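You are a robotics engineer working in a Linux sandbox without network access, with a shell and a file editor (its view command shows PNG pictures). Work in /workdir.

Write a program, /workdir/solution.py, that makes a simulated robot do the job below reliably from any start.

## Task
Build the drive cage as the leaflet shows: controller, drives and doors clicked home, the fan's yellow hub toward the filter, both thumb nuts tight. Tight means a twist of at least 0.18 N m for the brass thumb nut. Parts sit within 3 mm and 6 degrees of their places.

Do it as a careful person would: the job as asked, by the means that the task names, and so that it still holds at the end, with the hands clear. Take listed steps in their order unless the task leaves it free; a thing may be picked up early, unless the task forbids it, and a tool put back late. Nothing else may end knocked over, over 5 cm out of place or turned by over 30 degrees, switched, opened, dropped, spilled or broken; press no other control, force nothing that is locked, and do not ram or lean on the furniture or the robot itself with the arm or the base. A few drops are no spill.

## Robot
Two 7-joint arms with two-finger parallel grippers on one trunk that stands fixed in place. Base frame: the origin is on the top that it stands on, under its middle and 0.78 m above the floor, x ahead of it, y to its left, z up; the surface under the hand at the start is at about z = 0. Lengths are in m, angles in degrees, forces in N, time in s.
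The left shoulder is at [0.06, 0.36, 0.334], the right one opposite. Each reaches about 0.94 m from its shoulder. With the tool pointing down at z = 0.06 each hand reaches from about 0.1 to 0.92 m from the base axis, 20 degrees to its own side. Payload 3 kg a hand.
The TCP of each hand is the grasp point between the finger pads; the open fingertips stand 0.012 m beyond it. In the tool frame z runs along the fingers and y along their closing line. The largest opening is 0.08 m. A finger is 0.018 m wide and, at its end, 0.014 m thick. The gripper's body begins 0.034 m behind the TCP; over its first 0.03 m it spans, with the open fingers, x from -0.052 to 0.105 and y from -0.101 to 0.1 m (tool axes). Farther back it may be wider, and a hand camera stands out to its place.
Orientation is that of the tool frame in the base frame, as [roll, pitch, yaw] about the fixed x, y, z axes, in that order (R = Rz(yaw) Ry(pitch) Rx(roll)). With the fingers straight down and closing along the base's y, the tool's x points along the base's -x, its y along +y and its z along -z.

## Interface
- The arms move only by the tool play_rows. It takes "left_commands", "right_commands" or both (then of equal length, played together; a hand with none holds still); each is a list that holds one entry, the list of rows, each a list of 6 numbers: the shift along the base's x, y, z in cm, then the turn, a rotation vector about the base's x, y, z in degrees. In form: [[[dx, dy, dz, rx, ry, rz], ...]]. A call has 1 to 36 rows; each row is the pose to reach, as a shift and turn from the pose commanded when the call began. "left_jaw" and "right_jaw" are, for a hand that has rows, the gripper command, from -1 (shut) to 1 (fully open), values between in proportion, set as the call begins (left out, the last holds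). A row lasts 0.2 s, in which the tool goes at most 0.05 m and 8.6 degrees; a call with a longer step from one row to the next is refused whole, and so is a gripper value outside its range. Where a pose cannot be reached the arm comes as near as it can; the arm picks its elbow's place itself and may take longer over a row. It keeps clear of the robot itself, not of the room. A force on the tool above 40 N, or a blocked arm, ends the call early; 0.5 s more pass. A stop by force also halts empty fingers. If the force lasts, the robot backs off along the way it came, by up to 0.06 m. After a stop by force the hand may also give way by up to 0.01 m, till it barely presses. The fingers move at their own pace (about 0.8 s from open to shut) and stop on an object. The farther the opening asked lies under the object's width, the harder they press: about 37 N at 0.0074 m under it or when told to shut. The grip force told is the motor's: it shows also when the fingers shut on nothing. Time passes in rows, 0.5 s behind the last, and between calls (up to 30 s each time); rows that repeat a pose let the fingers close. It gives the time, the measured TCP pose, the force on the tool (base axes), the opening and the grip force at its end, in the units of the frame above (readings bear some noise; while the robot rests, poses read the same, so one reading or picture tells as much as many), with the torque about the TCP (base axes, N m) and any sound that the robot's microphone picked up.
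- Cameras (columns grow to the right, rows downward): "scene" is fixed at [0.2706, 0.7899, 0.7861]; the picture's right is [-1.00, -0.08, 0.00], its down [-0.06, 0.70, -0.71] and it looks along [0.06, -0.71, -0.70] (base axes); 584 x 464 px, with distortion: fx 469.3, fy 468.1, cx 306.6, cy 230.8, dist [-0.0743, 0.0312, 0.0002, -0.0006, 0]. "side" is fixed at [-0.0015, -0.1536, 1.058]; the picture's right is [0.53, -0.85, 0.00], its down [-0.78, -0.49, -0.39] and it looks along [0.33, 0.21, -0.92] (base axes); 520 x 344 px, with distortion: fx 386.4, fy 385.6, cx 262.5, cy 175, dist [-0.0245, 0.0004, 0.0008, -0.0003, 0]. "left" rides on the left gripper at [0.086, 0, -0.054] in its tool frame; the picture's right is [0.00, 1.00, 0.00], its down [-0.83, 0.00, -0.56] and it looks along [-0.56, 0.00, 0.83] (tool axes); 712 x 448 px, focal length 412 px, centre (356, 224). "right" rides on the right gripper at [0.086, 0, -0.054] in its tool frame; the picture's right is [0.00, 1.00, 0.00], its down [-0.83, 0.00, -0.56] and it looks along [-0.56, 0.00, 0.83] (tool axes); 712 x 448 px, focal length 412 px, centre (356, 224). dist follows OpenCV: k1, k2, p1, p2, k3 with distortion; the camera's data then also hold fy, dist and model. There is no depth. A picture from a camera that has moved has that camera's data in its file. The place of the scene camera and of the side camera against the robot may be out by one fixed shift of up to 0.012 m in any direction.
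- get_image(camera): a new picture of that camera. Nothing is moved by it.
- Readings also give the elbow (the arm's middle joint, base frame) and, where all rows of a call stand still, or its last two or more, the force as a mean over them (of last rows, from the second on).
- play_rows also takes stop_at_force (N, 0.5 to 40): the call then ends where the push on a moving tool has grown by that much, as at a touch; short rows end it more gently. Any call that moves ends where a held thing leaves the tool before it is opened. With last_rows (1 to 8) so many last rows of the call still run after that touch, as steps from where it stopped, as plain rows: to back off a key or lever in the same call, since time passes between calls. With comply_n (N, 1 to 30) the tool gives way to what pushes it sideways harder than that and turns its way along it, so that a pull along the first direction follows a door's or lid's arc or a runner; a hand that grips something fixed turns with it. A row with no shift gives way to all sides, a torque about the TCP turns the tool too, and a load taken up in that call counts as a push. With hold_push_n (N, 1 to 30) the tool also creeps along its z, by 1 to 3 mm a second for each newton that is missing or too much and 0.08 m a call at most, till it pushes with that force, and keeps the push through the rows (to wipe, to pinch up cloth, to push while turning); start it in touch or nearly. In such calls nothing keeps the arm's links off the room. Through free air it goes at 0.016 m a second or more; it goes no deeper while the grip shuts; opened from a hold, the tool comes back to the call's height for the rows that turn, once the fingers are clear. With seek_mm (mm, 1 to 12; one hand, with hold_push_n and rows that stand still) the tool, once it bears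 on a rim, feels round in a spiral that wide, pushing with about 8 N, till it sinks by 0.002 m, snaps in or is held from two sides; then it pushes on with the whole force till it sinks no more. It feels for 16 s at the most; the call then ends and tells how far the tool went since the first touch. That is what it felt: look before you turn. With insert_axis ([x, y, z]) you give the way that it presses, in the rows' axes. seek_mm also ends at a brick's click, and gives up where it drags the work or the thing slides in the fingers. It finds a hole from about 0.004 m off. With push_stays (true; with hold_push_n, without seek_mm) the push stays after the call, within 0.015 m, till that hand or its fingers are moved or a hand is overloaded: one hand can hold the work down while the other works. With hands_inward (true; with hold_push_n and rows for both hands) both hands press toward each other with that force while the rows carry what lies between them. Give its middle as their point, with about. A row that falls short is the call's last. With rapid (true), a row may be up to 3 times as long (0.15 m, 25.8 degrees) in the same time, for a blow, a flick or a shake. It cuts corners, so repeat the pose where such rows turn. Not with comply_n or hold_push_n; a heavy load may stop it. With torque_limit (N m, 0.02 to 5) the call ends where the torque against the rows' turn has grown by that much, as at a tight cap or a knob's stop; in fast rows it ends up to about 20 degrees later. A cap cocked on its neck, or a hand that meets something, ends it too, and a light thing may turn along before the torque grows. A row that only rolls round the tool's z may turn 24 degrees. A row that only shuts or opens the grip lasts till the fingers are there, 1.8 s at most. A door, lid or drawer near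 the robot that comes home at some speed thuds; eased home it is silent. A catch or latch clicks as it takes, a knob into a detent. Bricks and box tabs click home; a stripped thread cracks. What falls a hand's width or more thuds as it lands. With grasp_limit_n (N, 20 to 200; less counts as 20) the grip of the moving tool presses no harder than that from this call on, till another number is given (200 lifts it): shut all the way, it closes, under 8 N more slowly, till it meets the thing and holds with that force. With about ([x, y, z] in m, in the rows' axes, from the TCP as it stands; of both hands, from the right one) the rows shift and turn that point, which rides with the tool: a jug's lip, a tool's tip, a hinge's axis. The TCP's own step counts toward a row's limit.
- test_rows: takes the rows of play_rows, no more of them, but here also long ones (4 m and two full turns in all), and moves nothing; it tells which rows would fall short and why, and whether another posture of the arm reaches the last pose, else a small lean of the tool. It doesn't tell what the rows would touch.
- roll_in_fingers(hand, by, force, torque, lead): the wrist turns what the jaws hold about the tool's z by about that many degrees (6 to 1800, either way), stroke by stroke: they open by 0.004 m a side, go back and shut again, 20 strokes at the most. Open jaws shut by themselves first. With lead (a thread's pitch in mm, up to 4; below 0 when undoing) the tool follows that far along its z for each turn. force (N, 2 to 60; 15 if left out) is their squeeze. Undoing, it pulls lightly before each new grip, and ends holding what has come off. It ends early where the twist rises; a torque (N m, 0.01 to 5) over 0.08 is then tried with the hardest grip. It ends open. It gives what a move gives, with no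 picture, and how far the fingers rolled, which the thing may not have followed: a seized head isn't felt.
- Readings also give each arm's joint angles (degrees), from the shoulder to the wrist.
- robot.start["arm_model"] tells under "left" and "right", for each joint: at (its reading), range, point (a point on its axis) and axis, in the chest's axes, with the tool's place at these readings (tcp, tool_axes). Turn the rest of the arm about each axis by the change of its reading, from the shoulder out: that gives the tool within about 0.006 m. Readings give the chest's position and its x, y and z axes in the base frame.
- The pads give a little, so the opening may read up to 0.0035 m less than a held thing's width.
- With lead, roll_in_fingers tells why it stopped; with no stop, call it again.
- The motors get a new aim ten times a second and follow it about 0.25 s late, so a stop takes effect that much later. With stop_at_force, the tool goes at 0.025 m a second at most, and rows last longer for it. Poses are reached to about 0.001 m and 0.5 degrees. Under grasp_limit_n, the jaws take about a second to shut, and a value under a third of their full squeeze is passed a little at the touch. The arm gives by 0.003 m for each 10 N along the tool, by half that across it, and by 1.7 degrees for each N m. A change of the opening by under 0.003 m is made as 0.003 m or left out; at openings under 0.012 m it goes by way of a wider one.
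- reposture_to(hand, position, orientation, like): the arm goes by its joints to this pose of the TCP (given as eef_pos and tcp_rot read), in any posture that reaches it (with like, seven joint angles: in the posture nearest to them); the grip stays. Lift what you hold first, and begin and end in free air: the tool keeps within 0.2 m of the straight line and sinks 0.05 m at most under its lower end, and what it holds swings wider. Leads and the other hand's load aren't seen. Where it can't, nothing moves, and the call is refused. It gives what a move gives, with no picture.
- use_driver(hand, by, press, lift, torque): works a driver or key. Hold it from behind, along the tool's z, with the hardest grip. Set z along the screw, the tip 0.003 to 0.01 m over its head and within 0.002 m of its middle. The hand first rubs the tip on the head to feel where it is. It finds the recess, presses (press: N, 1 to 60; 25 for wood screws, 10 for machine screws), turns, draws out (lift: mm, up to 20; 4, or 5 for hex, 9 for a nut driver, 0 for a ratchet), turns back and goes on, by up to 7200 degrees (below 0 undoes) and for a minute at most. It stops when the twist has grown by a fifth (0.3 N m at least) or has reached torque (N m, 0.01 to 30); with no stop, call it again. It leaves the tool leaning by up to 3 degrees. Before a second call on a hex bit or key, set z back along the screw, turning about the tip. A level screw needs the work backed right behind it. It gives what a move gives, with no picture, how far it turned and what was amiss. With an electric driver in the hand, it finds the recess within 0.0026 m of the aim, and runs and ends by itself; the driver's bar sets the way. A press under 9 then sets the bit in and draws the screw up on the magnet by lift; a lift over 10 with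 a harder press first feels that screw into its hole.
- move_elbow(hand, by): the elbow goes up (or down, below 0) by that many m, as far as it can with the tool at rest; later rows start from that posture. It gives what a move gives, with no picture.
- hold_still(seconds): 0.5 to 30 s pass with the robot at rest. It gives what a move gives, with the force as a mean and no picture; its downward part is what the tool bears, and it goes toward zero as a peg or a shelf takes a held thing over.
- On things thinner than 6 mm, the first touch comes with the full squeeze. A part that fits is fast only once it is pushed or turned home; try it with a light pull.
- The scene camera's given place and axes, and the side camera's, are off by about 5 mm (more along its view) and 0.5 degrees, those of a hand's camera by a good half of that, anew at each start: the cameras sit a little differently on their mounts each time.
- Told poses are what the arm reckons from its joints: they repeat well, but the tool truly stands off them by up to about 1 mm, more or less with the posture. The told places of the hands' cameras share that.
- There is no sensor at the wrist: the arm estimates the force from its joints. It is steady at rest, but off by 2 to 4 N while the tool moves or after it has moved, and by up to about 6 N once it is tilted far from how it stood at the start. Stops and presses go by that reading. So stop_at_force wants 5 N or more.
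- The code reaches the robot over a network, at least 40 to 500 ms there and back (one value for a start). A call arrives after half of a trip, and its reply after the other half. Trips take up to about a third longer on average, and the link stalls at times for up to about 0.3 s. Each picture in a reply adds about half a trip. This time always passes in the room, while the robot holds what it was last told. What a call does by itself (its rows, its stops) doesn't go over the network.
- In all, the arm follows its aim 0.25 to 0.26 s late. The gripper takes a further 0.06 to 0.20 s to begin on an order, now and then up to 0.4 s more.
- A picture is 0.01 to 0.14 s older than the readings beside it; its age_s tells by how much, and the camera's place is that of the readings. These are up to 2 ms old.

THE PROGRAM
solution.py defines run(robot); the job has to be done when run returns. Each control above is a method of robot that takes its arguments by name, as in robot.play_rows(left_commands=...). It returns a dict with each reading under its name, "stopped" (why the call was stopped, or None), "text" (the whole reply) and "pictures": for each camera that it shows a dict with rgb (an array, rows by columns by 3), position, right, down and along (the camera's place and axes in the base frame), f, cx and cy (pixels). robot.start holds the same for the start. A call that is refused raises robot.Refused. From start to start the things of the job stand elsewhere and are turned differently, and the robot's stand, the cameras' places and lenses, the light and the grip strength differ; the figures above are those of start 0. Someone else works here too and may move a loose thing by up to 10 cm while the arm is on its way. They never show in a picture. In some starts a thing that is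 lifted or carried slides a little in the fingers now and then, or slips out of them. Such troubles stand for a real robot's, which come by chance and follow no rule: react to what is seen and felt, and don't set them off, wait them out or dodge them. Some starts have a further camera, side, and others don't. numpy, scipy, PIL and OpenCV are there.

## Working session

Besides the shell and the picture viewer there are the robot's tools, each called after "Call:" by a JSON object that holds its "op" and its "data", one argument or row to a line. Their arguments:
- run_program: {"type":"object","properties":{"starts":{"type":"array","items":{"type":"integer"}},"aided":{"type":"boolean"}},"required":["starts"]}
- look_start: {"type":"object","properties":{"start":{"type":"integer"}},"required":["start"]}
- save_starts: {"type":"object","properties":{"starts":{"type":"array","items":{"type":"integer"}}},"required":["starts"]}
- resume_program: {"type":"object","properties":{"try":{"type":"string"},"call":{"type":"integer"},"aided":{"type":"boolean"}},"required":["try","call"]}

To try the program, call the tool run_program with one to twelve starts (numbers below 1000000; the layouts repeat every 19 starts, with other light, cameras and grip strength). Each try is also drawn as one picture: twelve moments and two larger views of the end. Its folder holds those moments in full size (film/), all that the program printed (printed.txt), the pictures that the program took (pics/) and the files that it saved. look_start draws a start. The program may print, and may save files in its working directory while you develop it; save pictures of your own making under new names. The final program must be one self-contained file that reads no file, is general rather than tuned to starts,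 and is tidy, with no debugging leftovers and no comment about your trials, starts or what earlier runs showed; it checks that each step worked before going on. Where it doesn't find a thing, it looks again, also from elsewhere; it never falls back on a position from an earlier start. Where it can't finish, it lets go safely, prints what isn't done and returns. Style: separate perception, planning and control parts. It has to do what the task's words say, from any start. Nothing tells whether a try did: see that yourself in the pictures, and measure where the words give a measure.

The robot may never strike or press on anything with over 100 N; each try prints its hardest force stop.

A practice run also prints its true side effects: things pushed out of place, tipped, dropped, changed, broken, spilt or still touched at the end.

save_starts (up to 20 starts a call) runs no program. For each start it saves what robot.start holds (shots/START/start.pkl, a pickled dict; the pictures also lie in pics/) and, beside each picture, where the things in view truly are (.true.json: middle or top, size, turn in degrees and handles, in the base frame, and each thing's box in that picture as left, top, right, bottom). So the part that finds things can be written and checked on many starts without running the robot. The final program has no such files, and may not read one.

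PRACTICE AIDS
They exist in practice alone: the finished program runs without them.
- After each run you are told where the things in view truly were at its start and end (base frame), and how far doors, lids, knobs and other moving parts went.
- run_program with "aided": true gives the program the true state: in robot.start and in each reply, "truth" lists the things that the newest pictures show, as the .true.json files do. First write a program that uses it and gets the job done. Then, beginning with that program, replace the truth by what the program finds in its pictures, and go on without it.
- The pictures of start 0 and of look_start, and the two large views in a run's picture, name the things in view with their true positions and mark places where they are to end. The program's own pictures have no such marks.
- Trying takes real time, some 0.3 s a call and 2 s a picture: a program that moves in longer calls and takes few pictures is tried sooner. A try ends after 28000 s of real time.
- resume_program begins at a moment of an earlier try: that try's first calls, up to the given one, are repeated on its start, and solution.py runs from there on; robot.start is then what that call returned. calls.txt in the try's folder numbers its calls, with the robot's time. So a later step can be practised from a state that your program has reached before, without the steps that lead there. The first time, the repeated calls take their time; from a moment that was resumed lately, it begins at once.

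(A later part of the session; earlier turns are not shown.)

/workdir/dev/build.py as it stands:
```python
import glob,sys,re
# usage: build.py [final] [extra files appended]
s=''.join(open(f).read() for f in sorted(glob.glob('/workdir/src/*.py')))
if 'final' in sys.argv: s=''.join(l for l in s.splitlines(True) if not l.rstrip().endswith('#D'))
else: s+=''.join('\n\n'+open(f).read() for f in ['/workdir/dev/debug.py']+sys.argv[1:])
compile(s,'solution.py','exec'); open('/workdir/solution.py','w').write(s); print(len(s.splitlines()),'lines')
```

```bash
cd /workdir; sed -n 1,290p src/k_job.py
```

```text
# --- The job.

SURVEY = ((0.36, 0.37, 5), (0.17, 0.13, -15), (0.36, 0.12, 0), (0.56, 0.15, 18))  # x, y to the arm's side, pitch
SIDES = (((-40, -70, -10, -100), (25, 10, -10)), ((40, 70, 100, 10), (25, 10, -10)),
         ((0, 20, -20, 60, -60), (-5, -20)), ((110, -110, 85, -85, 140, -140), (35, 20)))
PUSHES, DRAG_PUSH = (20.0, 27.0, 33.0), 9.0  # newtons: pushes that click a part home, and one that drags it along
ATTEMPTS = 14
PLAINLY_SEEN = 0.75  # the share of a part's edges that leaves no doubt about its pose
SEATED, CLICKED = 0.0022, 0.0035  # how far over its seat a part may be measured: as such, and once clicked or tight


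class Surveyor:
    """Points the hand cameras at the table to find the parts."""

    def __init__(self, scene, vision, planner, motion):
        self.scene, self.vision, self.planner, self.motion = scene, vision, planner, motion

    def snap(self, arm):
        picture = self.motion.snap(arm)
        if arm.hand in self.vision.greys:
            picture.balance(self.vision.greys[arm.hand])
        return picture

    def look(self, target, views, arms=None, without=()):
        """A list with the picture from the first view that an empty hand can take; empty if there is none."""
        for arm in arms or sorted(self.motion.arms, key=lambda a: -a.side * target[1]):
            ways = self.planner.viewings(arm, np.array(target), views, self.scene.solid_room(without))
            if not arm.load and self.motion.reach_any(ways):
                return [self.snap(arm)]
        return []

    def survey(self, needed):
        """Finds the cage and the parts, and calibrates the cameras."""
        scene, vision, pictures = self.scene, self.vision, []
        for arm in self.motion.arms:
            own = [picture for x, y, pitch in SURVEY for picture in self.look(
                (x, y * arm.side, 0), [(d, yaw, pitch) for yaw, d in grid((0, 20, -20), (0.5, 0.55))], [arm])]
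            vision.learn_camera(arm.hand, arm.mount, own)
            pictures += own
        scans = vision.scans(pictures)
        for kind in ("cage", "leaflet"):
            vision.discover(scans, kind, 1)
        if not scene.of_kind("cage"):
            self.search("cage", (0.35, 0.0))
        scene.extent = table_extent(scans, scene.cage.pose[:2, 3], scene.extent)
        log("extent", np.array(scene.extent))  #D
        middle = carry(scene.cage.pose, (0, 0, 0.1))
        around = []
        for arm, yaw in grid(self.motion.arms, (-75, 0, 75, 150)):
            views = [(d, arm.side * yaw + more, 20) for more, d in grid((0, -15, 15), (0.3, 0.35))]
            around += self.look(middle, views, [arm], [scene.cage])
        vision.calibrate(around)
        pictures += around
        scans = vision.scans(pictures)
        for kind in PARTS:
            vision.discover(scans, kind, needed.count(kind))
        scene.surveyed, scene.clutter = True, clutter(scans, scene.extent, scene.solid_room())
        del scans
        for thing in scene.parts():
            vision.polish(thing, pictures)
        log_scene(self)  #D
        for thing in sorted(scene.parts(), key=lambda t: t.merit):
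            if thing.merit < 0.55:
                self.inspect(thing)
        for kind in PARTS:
            for _ in range(needed.count(kind) - len(scene.of_kind(kind))):
                likely = scene.of_kind(kind) or scene.of_kind("drive" if kind in ("controller", "filter") else "bar")
                self.search(kind, (likely or [scene.cage])[0].pose[:2, 3])
        vision.find_rests(pictures)
        log_scene(self)  #D

    def close_views(self, target, without, distances=(0.28, 0.36), sides=SIDES[:2]):
        """Pictures of a point from some sides, each given by its headings and pitches."""
        return [picture for yaws, pitches in sides for picture in self.look(
            target, [(d, yaw, pitch) for pitch, d, yaw in grid(pitches, distances, yaws)], without=without)]

    def all_round(self, target):
        """Pictures of a point from all sides that the hands get to, with the fingers out of the way."""
        for arm in self.motion.arms:
            if not arm.load:
                self.motion.set_fingers(arm, 0.08)
        return self.close_views(target, self.scene.things, sides=SIDES)

    def inspect(self, thing):
        """Looks closely at a loose thing. Where it isn't there, it is struck from the scene."""
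        middle = carry(thing.pose, thing.shape.centre)
        pictures = self.close_views(middle, [thing])
        merit = pictures and self.vision.track(thing, pictures) and thing.merit
        if pictures and merit < PLAINLY_SEEN:
            pictures += self.close_views(middle, [thing], sides=SIDES[2:])
            fallen = self.vision.find_fallen(thing.kind, pictures, thing.pose, thing)
            if fallen and fallen.merit > merit + 0.1:
                thing.pose, thing.merit, thing.facing_known = fallen.pose, fallen.merit, False
            elif not merit:
                self.scene.things.remove(thing)
        log_truth(thing)  #D
        return thing in self.scene.things

    def inspect_around(self, things):
        """Looks closely at some things and at the loose parts next to them."""
        for thing in things + self.scene.next_to(things):
            thing.inspected = True
            if not self.inspect(thing):
                self.scene.lost.append(thing)

    def settle_facing(self, thing):
        """Looks at a plate's faces to tell which way it is turned."""
        target, normal, pictures = carry(thing.pose, thing.shape.centre), heading(thing.pose), []
        for side in (180, 0):
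            views = [(d, wrapped(normal + side + more), pitch)
                     for pitch, more, d in grid((35, 22), both_ways(25, 45), (0.26, 0.34))]
            pictures += self.look(target, views, without=[thing])
            if pictures and self.vision.faces_right_way(thing, pictures[-1:]):
                break
        else:
            if not self.inspect(thing):
                self.scene.lost.append(thing)
                raise Trouble("it isn't where it was")
            self.vision.faces_right_way(thing, pictures + self.all_round(target), surely=False)
        thing.facing_known = True

    def cage_views(self, place):
        """Yields growing lists of pictures of a place: from where the hands are, then from more sides."""
        pictures = [self.snap(arm) for arm in self.motion.arms if not arm.load]
        yield pictures
        target = carry(self.scene.cage.pose, [*place.pose[:2, 3], RIM * MM])
        for yaws in ((-60, -90, -30), (60, 90, 30), (0, 180)):
            pictures = pictures + self.look(target, [(d, yaw, pitch) for pitch, d, yaw in grid(
                (25, 10), (0.24, 0.3), yaws)], without=self.scene.things)
            yield pictures[-3:]

    def height_over_seat(self, thing):
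        """How far over its seat a part is seen. Where it isn't seen in its place at all, it counts as lost."""
        for pictures in self.cage_views(thing.place):
            rise = self.vision.rise_in_place(thing, pictures)
            if rise is not None:
                log_truth(thing)  #D
                return rise
        self.scene.lose(thing)
        raise Trouble("it isn't in its place")

    def find_again(self, lost, places):
        """Finds a lost part: in a free place that it may have fallen into, or else on the table."""
        cage = self.scene.cage
        for place in places:
            seat = Thing(lost.kind, cage.pose @ place.pose)
            if (place.kind == lost.kind != "nut" and not self.scene.occupant(place)
                    and np.linalg.norm((seat.pose - lost.pose)[:2, 3]) < 0.04):
                seat.place = place
                if any(self.vision.rise_in_place(seat, pictures) is not None
                       for pictures in itertools.islice(self.cage_views(place), 2)):
                    self.scene.things.append(seat)
                    break
        else:
            found = self.search(lost.kind, lost.pose[:2, 3], self.scene.landing(lost))
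            if gap_between(found.pose, lost.pose)[0] < 0.005:
                found.tries, found.set_down, found.hard_to_see = lost.tries, lost.set_down, True
        self.scene.lost.remove(lost)

    def search_views(self, near):
        """Yields lists of pictures of the table, from a point outward."""
        yield self.close_views((*near, 0.02), self.scene.things, (0.36, 0.44))
        (low, far), (right, left) = self.scene.extent
        spots = grid(np.linspace(max(low, 0.08), far - 0.2, 3), np.linspace(right + 0.12, left - 0.12, 4))
        spots.sort(key=lambda spot: np.linalg.norm(spot - near))
        for yaws, spot in grid(((0, 30, -30), (90, -90, 60, -60)), spots):
            yield self.look((*spot, 0.0), [(d, yaw, pitch) for pitch, d, yaw in grid(
                (5, 25, -15), (0.4, 0.5), yaws)], without=self.scene.things)

    def search(self, kind, near, guess=None):
        """Looks over the table until one more thing of a kind is found: in one of its stances, or else lying anyhow,
        at a guessed pose or wherever its tints show."""
        scene, vision, guesses, examined = self.scene, self.vision, [] if guess is None else [guess], []
        for pictures in filter(None, self.search_views(np.array(near))):
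            for thing in vision.discover(vision.scans(pictures), kind, 1):
                log("found", kind, thing.merit, thing.pose)  #D
                if (kind == "cage" or len(pictures) > 1 and vision.track(thing, pictures) and thing.merit > PLAINLY_SEEN
                        or self.inspect(thing)):
                    log_truth(thing)  #D
                    return thing
            spot = None if kind == "cage" else stray_spot(kind, vision.strays(pictures), scene.extent, examined)
            if spot is not None:
                examined.append(spot)
                guesses.append(shift(*spot))
            while guesses:
                guess = guesses.pop(0)
                close = self.all_round(guess[:3, 3])
                if close and (thing := vision.find_fallen(kind, close, guess)):
                    scene.things.append(thing)
                    log_truth(thing)  #D
                    for other in scene.next_to([thing]):
                        vision.track(other, close)
                    return thing
        raise Trouble(f"the {kind} can't be found")


class Handler:
    """Picks parts up and sets them down."""

    def __init__(self, scene, vision, planner, motion, surveyor):
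        self.scene, self.vision, self.planner, self.motion, self.surveyor = scene, vision, planner, motion, surveyor
        self.last_arm = None

    def pick(self, thing, grasp, way):
        """Takes a part, following it in the hand's pictures. Returns early where it has to be planned anew."""
        arm, motion, planned = way.arm, self.motion, thing.pose
        log("pick", thing.kind, arm.hand, thing.pose, "hold", grasp.hold, grasp.opening)  #D
        thing.tries.append((arm, grasp))
        motion.set_fingers(arm, grasp.opening)
        if not motion.reach_any([way]):
            thing.dead_ends += 1
            raise Trouble("no route leads to it")
        pictures, away = [], unit((way.poses[0] - way.poses[1])[:3, 3])
        trusted, thing.hard_to_see = thing.hard_to_see, False
        for back in (0.055, 0.015):
            pictures.append(self.surveyor.snap(arm))
            if not (self.vision.track(thing, pictures) or self.vision.track(thing, pictures[-1:]) or trusted):
                self.scene.lose(thing)
                raise Trouble("it isn't where it was")
            log_truth(thing)  #D
            grasp = self.planner.grasp_again(arm, thing, grasp, planned)
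            if grasp is None:
                return motion.rise(arm)
            if not motion.move(arm, shift(*away * back) @ thing.pose @ grasp.hold, step=0.02, opening=grasp.opening,
                               guard=TOUCH + 3):
                raise Trouble("the hand met something")
        if not motion.move(arm, thing.pose @ grasp.hold, step=0.005, guard=TOUCH):
            raise Trouble("the fingers met something")
        motion.move(arm, arm.aim, opening=0.0)
        log(" grip", arm.gap / MM, grasp.width / MM, arm.force)  #D
        if not grasp.fits(arm.gap):
            motion.move(arm, arm.aim, opening=grasp.opening)
            raise Trouble("the fingers didn't close on it")
        thing.pose = swivelled(thing.pose, grasp.skew, arm.tool[:3, 3])
        arm.take(thing, grasp)
        self.last_arm = arm
        if not motion.move(arm, shift(z=LIFT) @ arm.aim, step=0.005, guard=TOUCH + 6):
            self.release(arm)
            raise Trouble("it doesn't come up freely")
        thing.tries = []
        motion.move(arm, shift(*(way.poses[-1] - way.poses[1])[:2, 3]) @ raised(arm.aim, arm.gear()), step=0.03)

    def measure(self, arm, observer=None, anew=True):
        """Finds out how the held part sits in the fingers; unless `anew`, that is nearly known. Returns how well the
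        pictures bear it out."""
        thing = arm.load
        pictures = [self.surveyor.snap(a) for a in (arm, observer) if a]
        sights = [self.vision.anchored(p, [thing]) if observer else self.vision.sight(p, [thing]) for p in pictures]
        fit = self.vision.held_pose(thing, arm.tool, sights, anew)
        log(" held", fit.support, fit.count, inverse(thing.pose) @ fit.pose)  #D
        if fit.support < 0.45 * anew or not arm.holds_well():
            thing.doubts += 1
            raise Trouble("it can't be made out in the fingers")
        thing.pose = fit.pose
        arm.take(thing, arm.grasp)
        log_truth(thing)  #D
        return fit.support

    def set_down(self, arm, place):
        """Lays the held part on the table, so that it can be taken in a better way."""
        thing, motion = arm.load, self.motion
        if not arm.grasp.rough:
            self.measure(arm)
        plan = next(filter(None, (self.planner.setting_down(arm, thing, arm.grasp, place, aim) for aim in AIMS)), None)
        if plan is None:
            return self.put_away(arm)
        pose, way = plan
        log("set down", pose)  #D
        motion.reach(way)
        if not motion.move(arm, shift(z=0.015) @ way.poses[1], step=0.02, guard=TOUCH):
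            thing.doubts += 1
            raise Trouble("it met something on the way down")
        motion.move(arm, way.poses[1], step=0.005, guard=TOUCH)
        thing.misfits.append((arm, arm.grasp.family))
        self.release(arm)
        thing.pose = pose
        thing.set_down.append(pose)
        motion.move(arm, way.poses[2], step=0.02)
        if not stays(thing.kind, pose):
            self.scene.lose(thing)

    def drag(self, thing, way):
        """Presses on a part with the shut fingertips and draws it over the table."""
        arm, motion, (_, touch, moved, _) = way.arm, self.motion, way.poses
        log("drag", thing.kind, arm.hand, touch, moved)  #D
        thing.dead_ends = 0
        self.scene.dragged_by.append(touch)
        motion.set_fingers(arm, 0.0)
```

```bash
cd /workdir; sed -n 290,570p src/k_job.py
```

```text
        motion.set_fingers(arm, 0.0)
        motion.reach(way)
        self.scene.dragged_from.append(carry(thing.pose, thing.shape.centre)[:2])
        self.scene.lose(thing)
        if (motion.move(arm, shift(z=0.012) @ touch, step=0.015, guard=TOUCH)
                and not motion.move(arm, shift(z=-0.008) @ touch, step=0.002, guard=TOUCH)):
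            motion.wipe(arm, (moved - touch)[:2, 3], DRAG_PUSH)
            thing.pose = moved @ inverse(touch) @ thing.pose
        motion.move(arm, raised(arm.aim, arm.gear()), step=0.02)

    def put_away(self, arm):
        """Lowers what the fingers hold, however it sits in them, until it touches the table, and lets go."""
        thing, motion = arm.load, self.motion
        way = motion.reach_any(self.planner.lowerings(arm, thing))
        if way is None:
            raise Trouble("there is no room to set it down")
        log("put away", way.poses[1])  #D
        motion.move(arm, way.poses[1], step=0.005, guard=TOUCH)
        arm.load = arm.grasp = None
        self.scene.lose(thing)
        motion.move(arm, arm.aim, opening=min(0.08, arm.gap + 0.03))
        motion.move(arm, way.poses[0], step=0.02)

    def release(self, arm):
        opening = arm.grasp.released()
        if not arm.holds_well():
            raise Trouble("it has slid in the fingers")
        arm.load = arm.grasp = None
        self.motion.move(arm, arm.aim, opening=opening)

    def recover(self):
        """Notes what has left the fingers, brings both hands up into free air, and gets rid of a doubtful hold."""
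        for arm in self.motion.arms:
            if arm.load and arm.gap < EMPTY_GAP:
                self.scene.lose(arm.load)
                arm.load = arm.grasp = None
            if not arm.load and arm.gap > arm.opening + 2 * MM:
                self.motion.move(arm, arm.aim, opening=arm.gap + RELEASE)
            self.motion.rise(arm)
        for arm in self.motion.arms:
            if arm.load and (arm.load.doubts > 1 or not arm.holds_well()):
                self.put_away(arm)


class Job:
    """Takes the parts to their places one after the other."""

    def __init__(self, robot):
        self.scene, self.arms = Scene(), [Arm(hand, robot.start) for hand in HANDS]
        self.vision, self.planner = Vision(self.scene), Planner(self.scene, self.arms)
        self.motion = Motion(robot, self.arms, self.planner)
        self.surveyor = Surveyor(self.scene, self.vision, self.planner, self.motion)
        self.handler = Handler(self.scene, self.vision, self.planner, self.motion, self.surveyor)
        self.places, self.done, self.clicks_before = leaflet_places(), 0, 0

    def build(self):
        self.survey()
        for place in self.places[self.done:]:
            self.fill(place)
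            self.done += 1

    def survey(self):
        """Finds the cage and the parts, beginning anew once after a trouble."""
        if self.scene.surveyed:  #D
            return  #D
        needed = [place.kind for place in self.places]
        try:
            self.surveyor.survey(needed)
        except Trouble as trouble:
            log("TROUBLE", trouble)  #D
            print(f"Looking anew: {trouble}")
            self.handler.recover()
            self.scene.forget()
            self.surveyor.survey(needed)

    def fill(self, place):
        """Gets a part into a place and home, trying anew after each trouble."""
        self.clicks_before = self.motion.clicks
        for attempt in range(ATTEMPTS):
            try:
                log("=== fill", place.kind, place.pose[0, 3] / MM)  #D
                if attempt:
                    self.handler.recover()
                for _ in range(12):
                    if self.scene.occupant(place):
                        return self.seat(self.scene.occupant(place))
                    self.advance(place)
                raise Trouble("no hand gets a good hold of it")
            except Trouble as trouble:
                log("TROUBLE", trouble)  #D
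                print(f"{place.kind}: {trouble}")
        raise Trouble(f"the {place.kind} doesn't go into its place")

    def advance(self, place):
        """Takes the next step toward filling a place."""
        arm = next((arm for arm in self.arms if arm.load), None)
        loose = [thing for thing in self.scene.of_kind(place.kind) if thing.place is None]
        loose = [thing for thing in loose if not thing.boxes().clears(self.scene.cage.boxes(), 0.003)] or loose
        if arm and not arm.holds_well():
            raise Trouble("it has slid in the fingers")
        if arm and self.planner.placing(arm, place.kind, arm.grasp, place):
            self.insert(arm, place)
        elif arm:
            self.handler.set_down(arm, place)
        elif self.scene.lost:
            self.surveyor.find_again(self.scene.lost[0], self.places[self.done:])
        elif unsure := [thing for thing in loose if rivals_of(thing) and not thing.facing_known]:
            self.surveyor.settle_facing(unsure[0])
        elif plan := self.planner.next_drag(t for t in loose if t.dead_ends > 2 and t.kind in ("door", "nut")):
            self.handler.drag(*plan)
        elif plan := self.planner.next_pick(loose, place, self.handler.last_arm):
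            self.handler.pick(*plan)
        elif plan := self.planner.next_drag(thing for thing in loose if thing.inspected):
            self.handler.drag(*plan)
        else:
            self.surveyor.inspect_around(loose)
            raise Trouble("no hand can take it as it lies")

    def insert(self, arm, place):
        """Lines the held part up over its place, lowers it into the cage and lets go."""
        thing, motion, handler = arm.load, self.motion, self.handler
        motion.reach(way := self.planner.placing(arm, place.kind, arm.grasp, place))
        view = motion.reach_any(self.planner.observings(way, place), may_disturb=False)
        observer = view and view.arm
        log(" observer", observer and observer.tool)  #D
        seated = self.scene.cage.pose @ place.pose @ way.symmetry
        hover = shift(z=place.entry + HOVER) @ seated
        handler.measure(arm, observer)
        way = self.planner.placing(arm, place.kind, arm.grasp, place, [way.symmetry])
        if way is None or gap_between(arm.aim, way.poses[0])[1] > 15:
            return
        if not (motion.move(arm, way.poses[0], guard=TOUCH + 6)
                and motion.move(arm, way.poses[1], step=0.015, guard=TOUCH)):
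            thing.doubts += 1
            raise Trouble("it met something over the cage")
        for _ in range(3):
            if handler.measure(arm, observer, anew=False) < 0.5:
                handler.measure(arm, observer)
            corners = thing.shape.corners
            miss = np.linalg.norm(carry(thing.pose, corners) - carry(hover, corners), axis=1).max()
            log(" miss", miss / MM, inverse(hover) @ thing.pose)  #D
            rise = self.planner.lowest_rise(arm, arm.grasp, place, seated)
            if rise is None or miss > 0.02:
                return motion.rise(arm)
            motion.move(arm, hover @ arm.grasp.hold, step=0.012, guard=TOUCH)
            if miss < 2.5 * MM:
                break
        self.lower(arm, place, seated, rise)
        if place.kind == "nut":
            return self.start_nut(arm, place)
        handler.release(arm)
        thing.pose, thing.place = seated, place
        motion.move(arm, shift(z=0.02) @ arm.aim, step=0.01)
        motion.move(arm, raised(arm.aim, arm.gear()))

    def lower(self, arm, place, seated, rise):
        """Lowers the held part into its place, to a height over its seat. Where it catches, it is tried a little
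        to either side; once in its mouth it gets a firmer push. A door that is well in its mouth slides in alone."""
        push, over, offsets = TOUCH, MM * place.clicks, np.array([0, -1, -2, 1, 0]) * arm.side * MM
        for attempt, aside in enumerate(offsets):
            home = seated @ shift(x=aside) @ arm.grasp.hold
            if attempt:
                self.motion.move(arm, shift(z=arm.tool[2, 3] - home[2, 3] + 2 * MM) @ home, step=0.005)
            self.motion.move(arm, shift(z=rise + over) @ home, step=0.005, guard=push)
            height = arm.load.pose[2, 3] - seated[2, 3]
            log(" lowered", height / MM, rise / MM, aside / MM, arm.force)  #D
            if height < rise + 2.5 * MM or attempt and place.kind == "door" and height < place.entry - 1.8 * MM:
                return
            if height < place.entry - 0.7 * MM:
                push, over = PUSHES[0], 0.0 if rise > MM else -4 * MM
        arm.load.doubts += 1
        raise Trouble("it caught on the way in")

    def seat(self, thing):
        """Gets a part that is in its place all the way home; one that sticks out is to be taken out again."""
        felt = np.inf
        for attempt in range(4):
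            rise = self.surveyor.height_over_seat(thing)
            if self.is_home(thing, rise, felt, attempt):
                return
            if thing.kind == "nut":
                self.tighten(thing, rise)
            elif attempt < 3:
                felt = self.press(thing, rise)
        if thing.kind == "door" or thing.kind != "nut" and rise > 2 * CLICKED:
            thing.pose, thing.place = shift(z=rise) @ thing.pose, None
        raise Trouble("it doesn't go home")

    def is_home(self, thing, seen, felt, presses):
        """Judges by a part's click or twist, and by how far over its seat it was seen and felt. A part that should
        click and hasn't been heard to must have stayed on its seat under the hardest pushes."""
        if thing.tight or thing.place.clicks and self.motion.clicks > self.clicks_before:
            return min(seen, felt) < CLICKED and seen < 2 * CLICKED
        if thing.place.clicks:
            return presses > 1 and felt < 0.8 * SEATED and seen < CLICKED
        return thing.kind != "nut" and min(seen, felt) < SEATED and seen < 2 * CLICKED

    def press(self, thing, rise):
        """Presses on a part with the shut fingertips, harder until it clicks. Returns how far over its seat they
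        felt it; infinite if they didn't."""
        motion = self.motion
        way = self.planner.pressing(thing, rise, self.handler.last_arm)
        if way is None:
            raise Trouble("no hand can press it")
        arm, (above, touch, home) = way.arm, way.poses
        motion.reach(way)
        motion.set_fingers(arm, 0.0)
        motion.move(arm, shift(z=0.006) @ touch, step=0.01, guard=TOUCH)
        for push in PUSHES if thing.place.clicks else (TOUCH,):
            motion.move(arm, shift(z=-0.016) @ home, step=0.001, guard=push)
            felt = arm.tool[2, 3] - home[2, 3]
            log(" pressed", push, felt / MM, arm.force, motion.clicks - self.clicks_before)  #D
            motion.move(arm, shift(z=0.005) @ arm.aim)
            if motion.clicks > self.clicks_before:
                break
        motion.move(arm, shift(z=0.02) @ touch, step=0.02)
        motion.move(arm, above)
        return felt if felt > -CLICKED else np.inf

    def start_nut(self, arm, place):
        """Turns the held nut onto the thread of its stud."""
        thing, motion = arm.load, self.motion
        if not arm.holds_well():
            raise Trouble("it has left the fingers")
        arm.load = arm.grasp = None
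        thing.pose, thing.place = self.scene.cage.pose @ place.pose, place
        motion.screw(arm, 540)
        motion.move(arm, shift(z=0.03) @ arm.aim, step=0.01, opening=NUT_OPENING)
        motion.move(arm, raised(arm.aim, arm.gear()))

    def tighten(self, thing, rise):
        """Runs a started nut down until its twist rises, and measures the twist again on a new grip."""
        motion = self.motion
        way = self.planner.screwing(thing, rise, self.handler.last_arm)
        if way is None:
            raise Trouble("no hand can turn it")
        arm = way.arm
        motion.reach(way)
        motion.set_fingers(arm, NUT_OPENING)
        if not motion.move(arm, way.poses[1], step=0.01, guard=TOUCH):
            raise Trouble("the fingers met something")
        for turns in np.diff(np.r_[np.arange(0, rise / MM / NUT_LEAD + 1.4, 2.5), rise / MM / NUT_LEAD + 1.5]):
            if motion.screw(arm, 360 * turns):
                break
        thing.tight = any(motion.wrench(arm, share * NUT_TWIST) for share in (1.0, 0.9, 0.8, 0.8))
        motion.move(arm, shift(z=0.03) @ arm.aim, step=0.01)
        motion.move(arm, raised(arm.aim, arm.gear()))

    def finish(self):
        """Sets down what is still held, and takes both hands clear."""
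        for _ in range(3):
            try:
                self.handler.recover()
                for arm in self.arms:
                    if arm.load:
                        self.handler.put_away(arm)
                for arm in self.arms:
                    self.motion.park(arm)
                return
            except Trouble as trouble:
                print(f"Clearing up: {trouble}")


def run(robot):
    job = Job(robot)
    log_begin(job, robot)  #D
    try:
        job.build()
        print("The drive cage is built.")
    except Trouble as trouble:
        print(f"Stopped: {trouble}")
        print("Not done:", ", ".join(place.kind for place in job.places[job.done:]))
    finally:
        job.finish()
```

```bash
cd /workdir; cat runs/056_start80/pics/636_right.json; echo; cat dev/rs.sh; ls dev; cat dev/debug.py | head -120
```

```text
{"position": [0.3026, -0.3735, 0.1317], "right": [-0.6075, 0.7944, 0.0019], "down": [0.6578, 0.5017, 0.5618], "along": [0.4453, 0.3424, -0.8273], "f": 411.9, "cx": 356.0, "cy": 224.0, "age_s": 0.023}
#!/bin/bash
# rs.sh RUN TIME: prepare a resume; prints the calls near that time
d=$(basename /workdir/runs/$1*); echo $d > /workdir/dev/resume.txt; python3 /workdir/dev/build.py $3; echo $d; awk -v t=$2 '$2>t-3 && $2<t+3' /workdir/runs/$d/calls.txt
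ba.py
base.py
build.py
cal0.pkl
debug.py
ed.py
exp.py
fingers.pkl
lg.sh
lib.py
loc_cases.txt
mklay.py
mkstates.py
mont.py
mount0.pkl
par.sh
resume.txt
rs.sh
sim.py
sim_more.py
solution_final_050.py
solution_final_053.py
solution_final_055.py
st_lower.py
states
t_check.py
t_checks.py
t_final.py
t_fing.py
t_fing2.py
t_flat.py
t_flip.py
t_held.py
t_loc.py
t_mount.py
t_odd.py
t_plan.py
t_polish.py
t_survey.py
t_track.py
t_tracks.py
tools.py
truth.py
unused.py
why.py
x_doors.py
x_drop.py
x_flat.py
x_release.py
x_survey.py
x_two.py
import pickle, time, os, glob, traceback
import warnings; warnings.filterwarnings("ignore", message="Gimbal")
np.set_printoptions(precision=2, suppress=True, linewidth=170)
DEV = dict(t=0.0, truth=[], log=open('log.txt', 'w'), rec=open('record.pkl', 'wb'), n=0, t0=time.time())
TRUE_NAMES = {'controller': 'controller board', 'drive': 'slim drive', 'fan': 'cage fan', 'filter': 'dust filter', 'door': 'bay door', 'bar': 'lock bar', 'nut': 'brass thumb nut'}
def fmt(v):
    if isinstance(v, np.ndarray) and v.shape == (4, 4):
        return "<%s|%s>" % (" ".join("%.1f" % x for x in v[:3, 3] * 1e3), " ".join("%.1f" % x for x in Rotation.from_matrix(v[:3, :3]).as_euler('xyz', degrees=True)))
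    return "%.2f" % v if isinstance(v, (float, np.floating)) else str(v)
def log(*a):
    print("[%.0f %.0f]" % (DEV['t'], time.time() - DEV['t0']), *map(fmt, a), file=DEV['log'], flush=True)
def dev_state():
    j = DEV['job']; th = j.scene.things
    def g(x): return None if x is None else dict(x.__dict__)
    return dict(t=DEV['t'], things=[(t.kind, t.pose, t.merit, None if t.place is None else j.places.index(t.place), {k: v for k, v in t.__dict__.items() if isinstance(v, (bool, int, float)) and k != 'merit'}) for t in th],
                extent=j.scene.extent, clutter=j.scene.clutter, surveyed=j.scene.surveyed, mounts=j.vision.mounts, greys=j.vision.greys, done=j.done, clicks=j.motion.clicks,
                job={k: v for k, v in j.__dict__.items() if isinstance(v, (bool, int, float, dict)) }, lost=[(t.kind, t.pose) for t in j.scene.lost],
                arms=[dict(aim=a.aim, tool=a.tool, q=a.q, gap=a.gap, mount=a.mount, load=th.index(a.load) if a.load in th else None, grasp=g(a.grasp)) for a in j.arms])
def dev_restore(j, s, readings=False):
    j.scene.things = []
    for kind, pose, merit, place, more in s['things']:
        t = Thing(kind, pose, merit); t.place = None if place is None else j.places[place]; t.__dict__.update({k: v for k, v in more.items() if k != "set_down"}); j.scene.things.append(t)
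    j.scene.extent, j.scene.surveyed, j.vision.mounts, j.vision.greys, j.done, j.motion.clicks = s['extent'], s['surveyed'], s['mounts'], s['greys'], s['done'], s['clicks']
    j.scene.clutter = s.get('clutter', np.zeros((0, 3))); j.__dict__.update(s['job']); j.scene.lost = [Thing(*t) for t in s.get('lost', [])]
    for a, d in zip(j.arms, s['arms']):
        a.aim, a.mount = d['aim'], d['mount']
        if readings: a.tool, a.q, a.gap = d['tool'], d['q'], d['gap']
        if d['load'] is not None:
            a.load = j.scene.things[d['load']]; a.grasp = Grasp(None, 0, 0); a.grasp.__dict__.update(d['grasp'])
def dev_records(folder):
    out = []
    with open(folder + '/record.pkl', 'rb') as f:
        while True:
            try: out.append(pickle.load(f))
            except (EOFError, pickle.UnpicklingError): return out
def log_before():
    pickle.dump(('state', dev_state()), DEV['rec']); DEV['rec'].flush()
def log_reply(control, reply):
    DEV['t'] = reply['t']; DEV['reply'] = reply
    head = reply['text'][:reply['text'].index('t: ')].strip()
    extra = {k: v for k, v in reply.items() if k not in DEV['keys'] and k != 'truth' and 'joints allow' not in k and 'mean force' not in k and 'stopped in' not in k and 'stops so far' not in k and 'stopped (' not in k}
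    if head or extra or reply['stopped']:
        log('   !', control, (head or reply['stopped'] or '').replace("; the commanded pose now lies on the row's line, as far along as the tool got", ' (line)').replace('the force on the tool changed by as much as was asked', 'FORCE'), extra or '', *[a.force for a in DEV['job'].arms])
def log_picture(reply, picture):
    data = reply['pictures'][picture.hand]; DEV['truth'] = reply.get('truth', []); DEV['n'] += 1
    small = {k: v for k, v in data.items() if k != 'rgb'}; small['png'] = cv2.imencode('.png', np.asarray(data['rgb'], np.uint8))[1]
    picture.n = DEV['n']; log('    pic', DEV['n'], picture.hand)
    pickle.dump(('picture', DEV['n'], small, picture.hand, picture.tool, picture.gap, picture.robot, DEV['truth'], dev_state()), DEV['rec']); DEV['rec'].flush()
    DEV.setdefault('seen', []).append(DEV['truth'])
def nearest_truth(thing, truth):
    c = [t for t in truth if t['name'] == TRUE_NAMES.get(thing.kind)]
    if not c: return ''
    t = min(c, key=lambda t: np.linalg.norm(np.array(t['centre']) - thing.pose[:3, 3]))
    return "err %s yaw %s tilt %s" % (np.round((thing.pose[:3, 3] - t['centre']) * 1e3, 1), t['yaw'], t['tilt'])
def log_truth(thing):
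    if DEV['truth']: log('      truth', thing.kind, nearest_truth(thing, DEV['truth']))

def log_scene(s):
    truth = [t for ts in DEV.get('seen', []) for t in ts]
    for t in s.scene.things: log('   ', t.kind, t.merit, t.pose, nearest_truth(t, truth))
def log_begin(job, robot):
    DEV['job'] = job; DEV['keys'] = set(robot.start) | {'arm_model'}; DEV['t'] = robot.start['t']
    if robot.start['t'] > 0.01:
        states = [r[1] for r in dev_records('/workdir/runs/' + open('/workdir/dev/resume.txt').read().strip()) if r[0] == 'state']
        s = min(states, key=lambda s: abs(s['t'] - robot.start['t'])); log('resumed at', s['t'], robot.start['t'])
        dev_restore(job, s)
real_run = run
def run(robot):
    if robot.start['t'] > 0.01:
        first = pickle.load(open('/workdir/runs/' + open('/workdir/dev/resume.txt').read().strip() + '/start.pkl', 'rb'))
        robot.start['arm_model'] = first['arm_model']; robot.start['pictures'] = first['pictures']
    pickle.dump({k: v for k, v in robot.start.items()}, open('start.pkl', 'wb'))
    try: real_run(robot)
    except SystemExit: log_before()
    except Exception: log(traceback.format_exc()); print(traceback.format_exc()[-900:])
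    print('real time %.0f s, robot %.0f s, %d pictures' % (time.time() - DEV['t0'], DEV['t'], DEV['n']))
```

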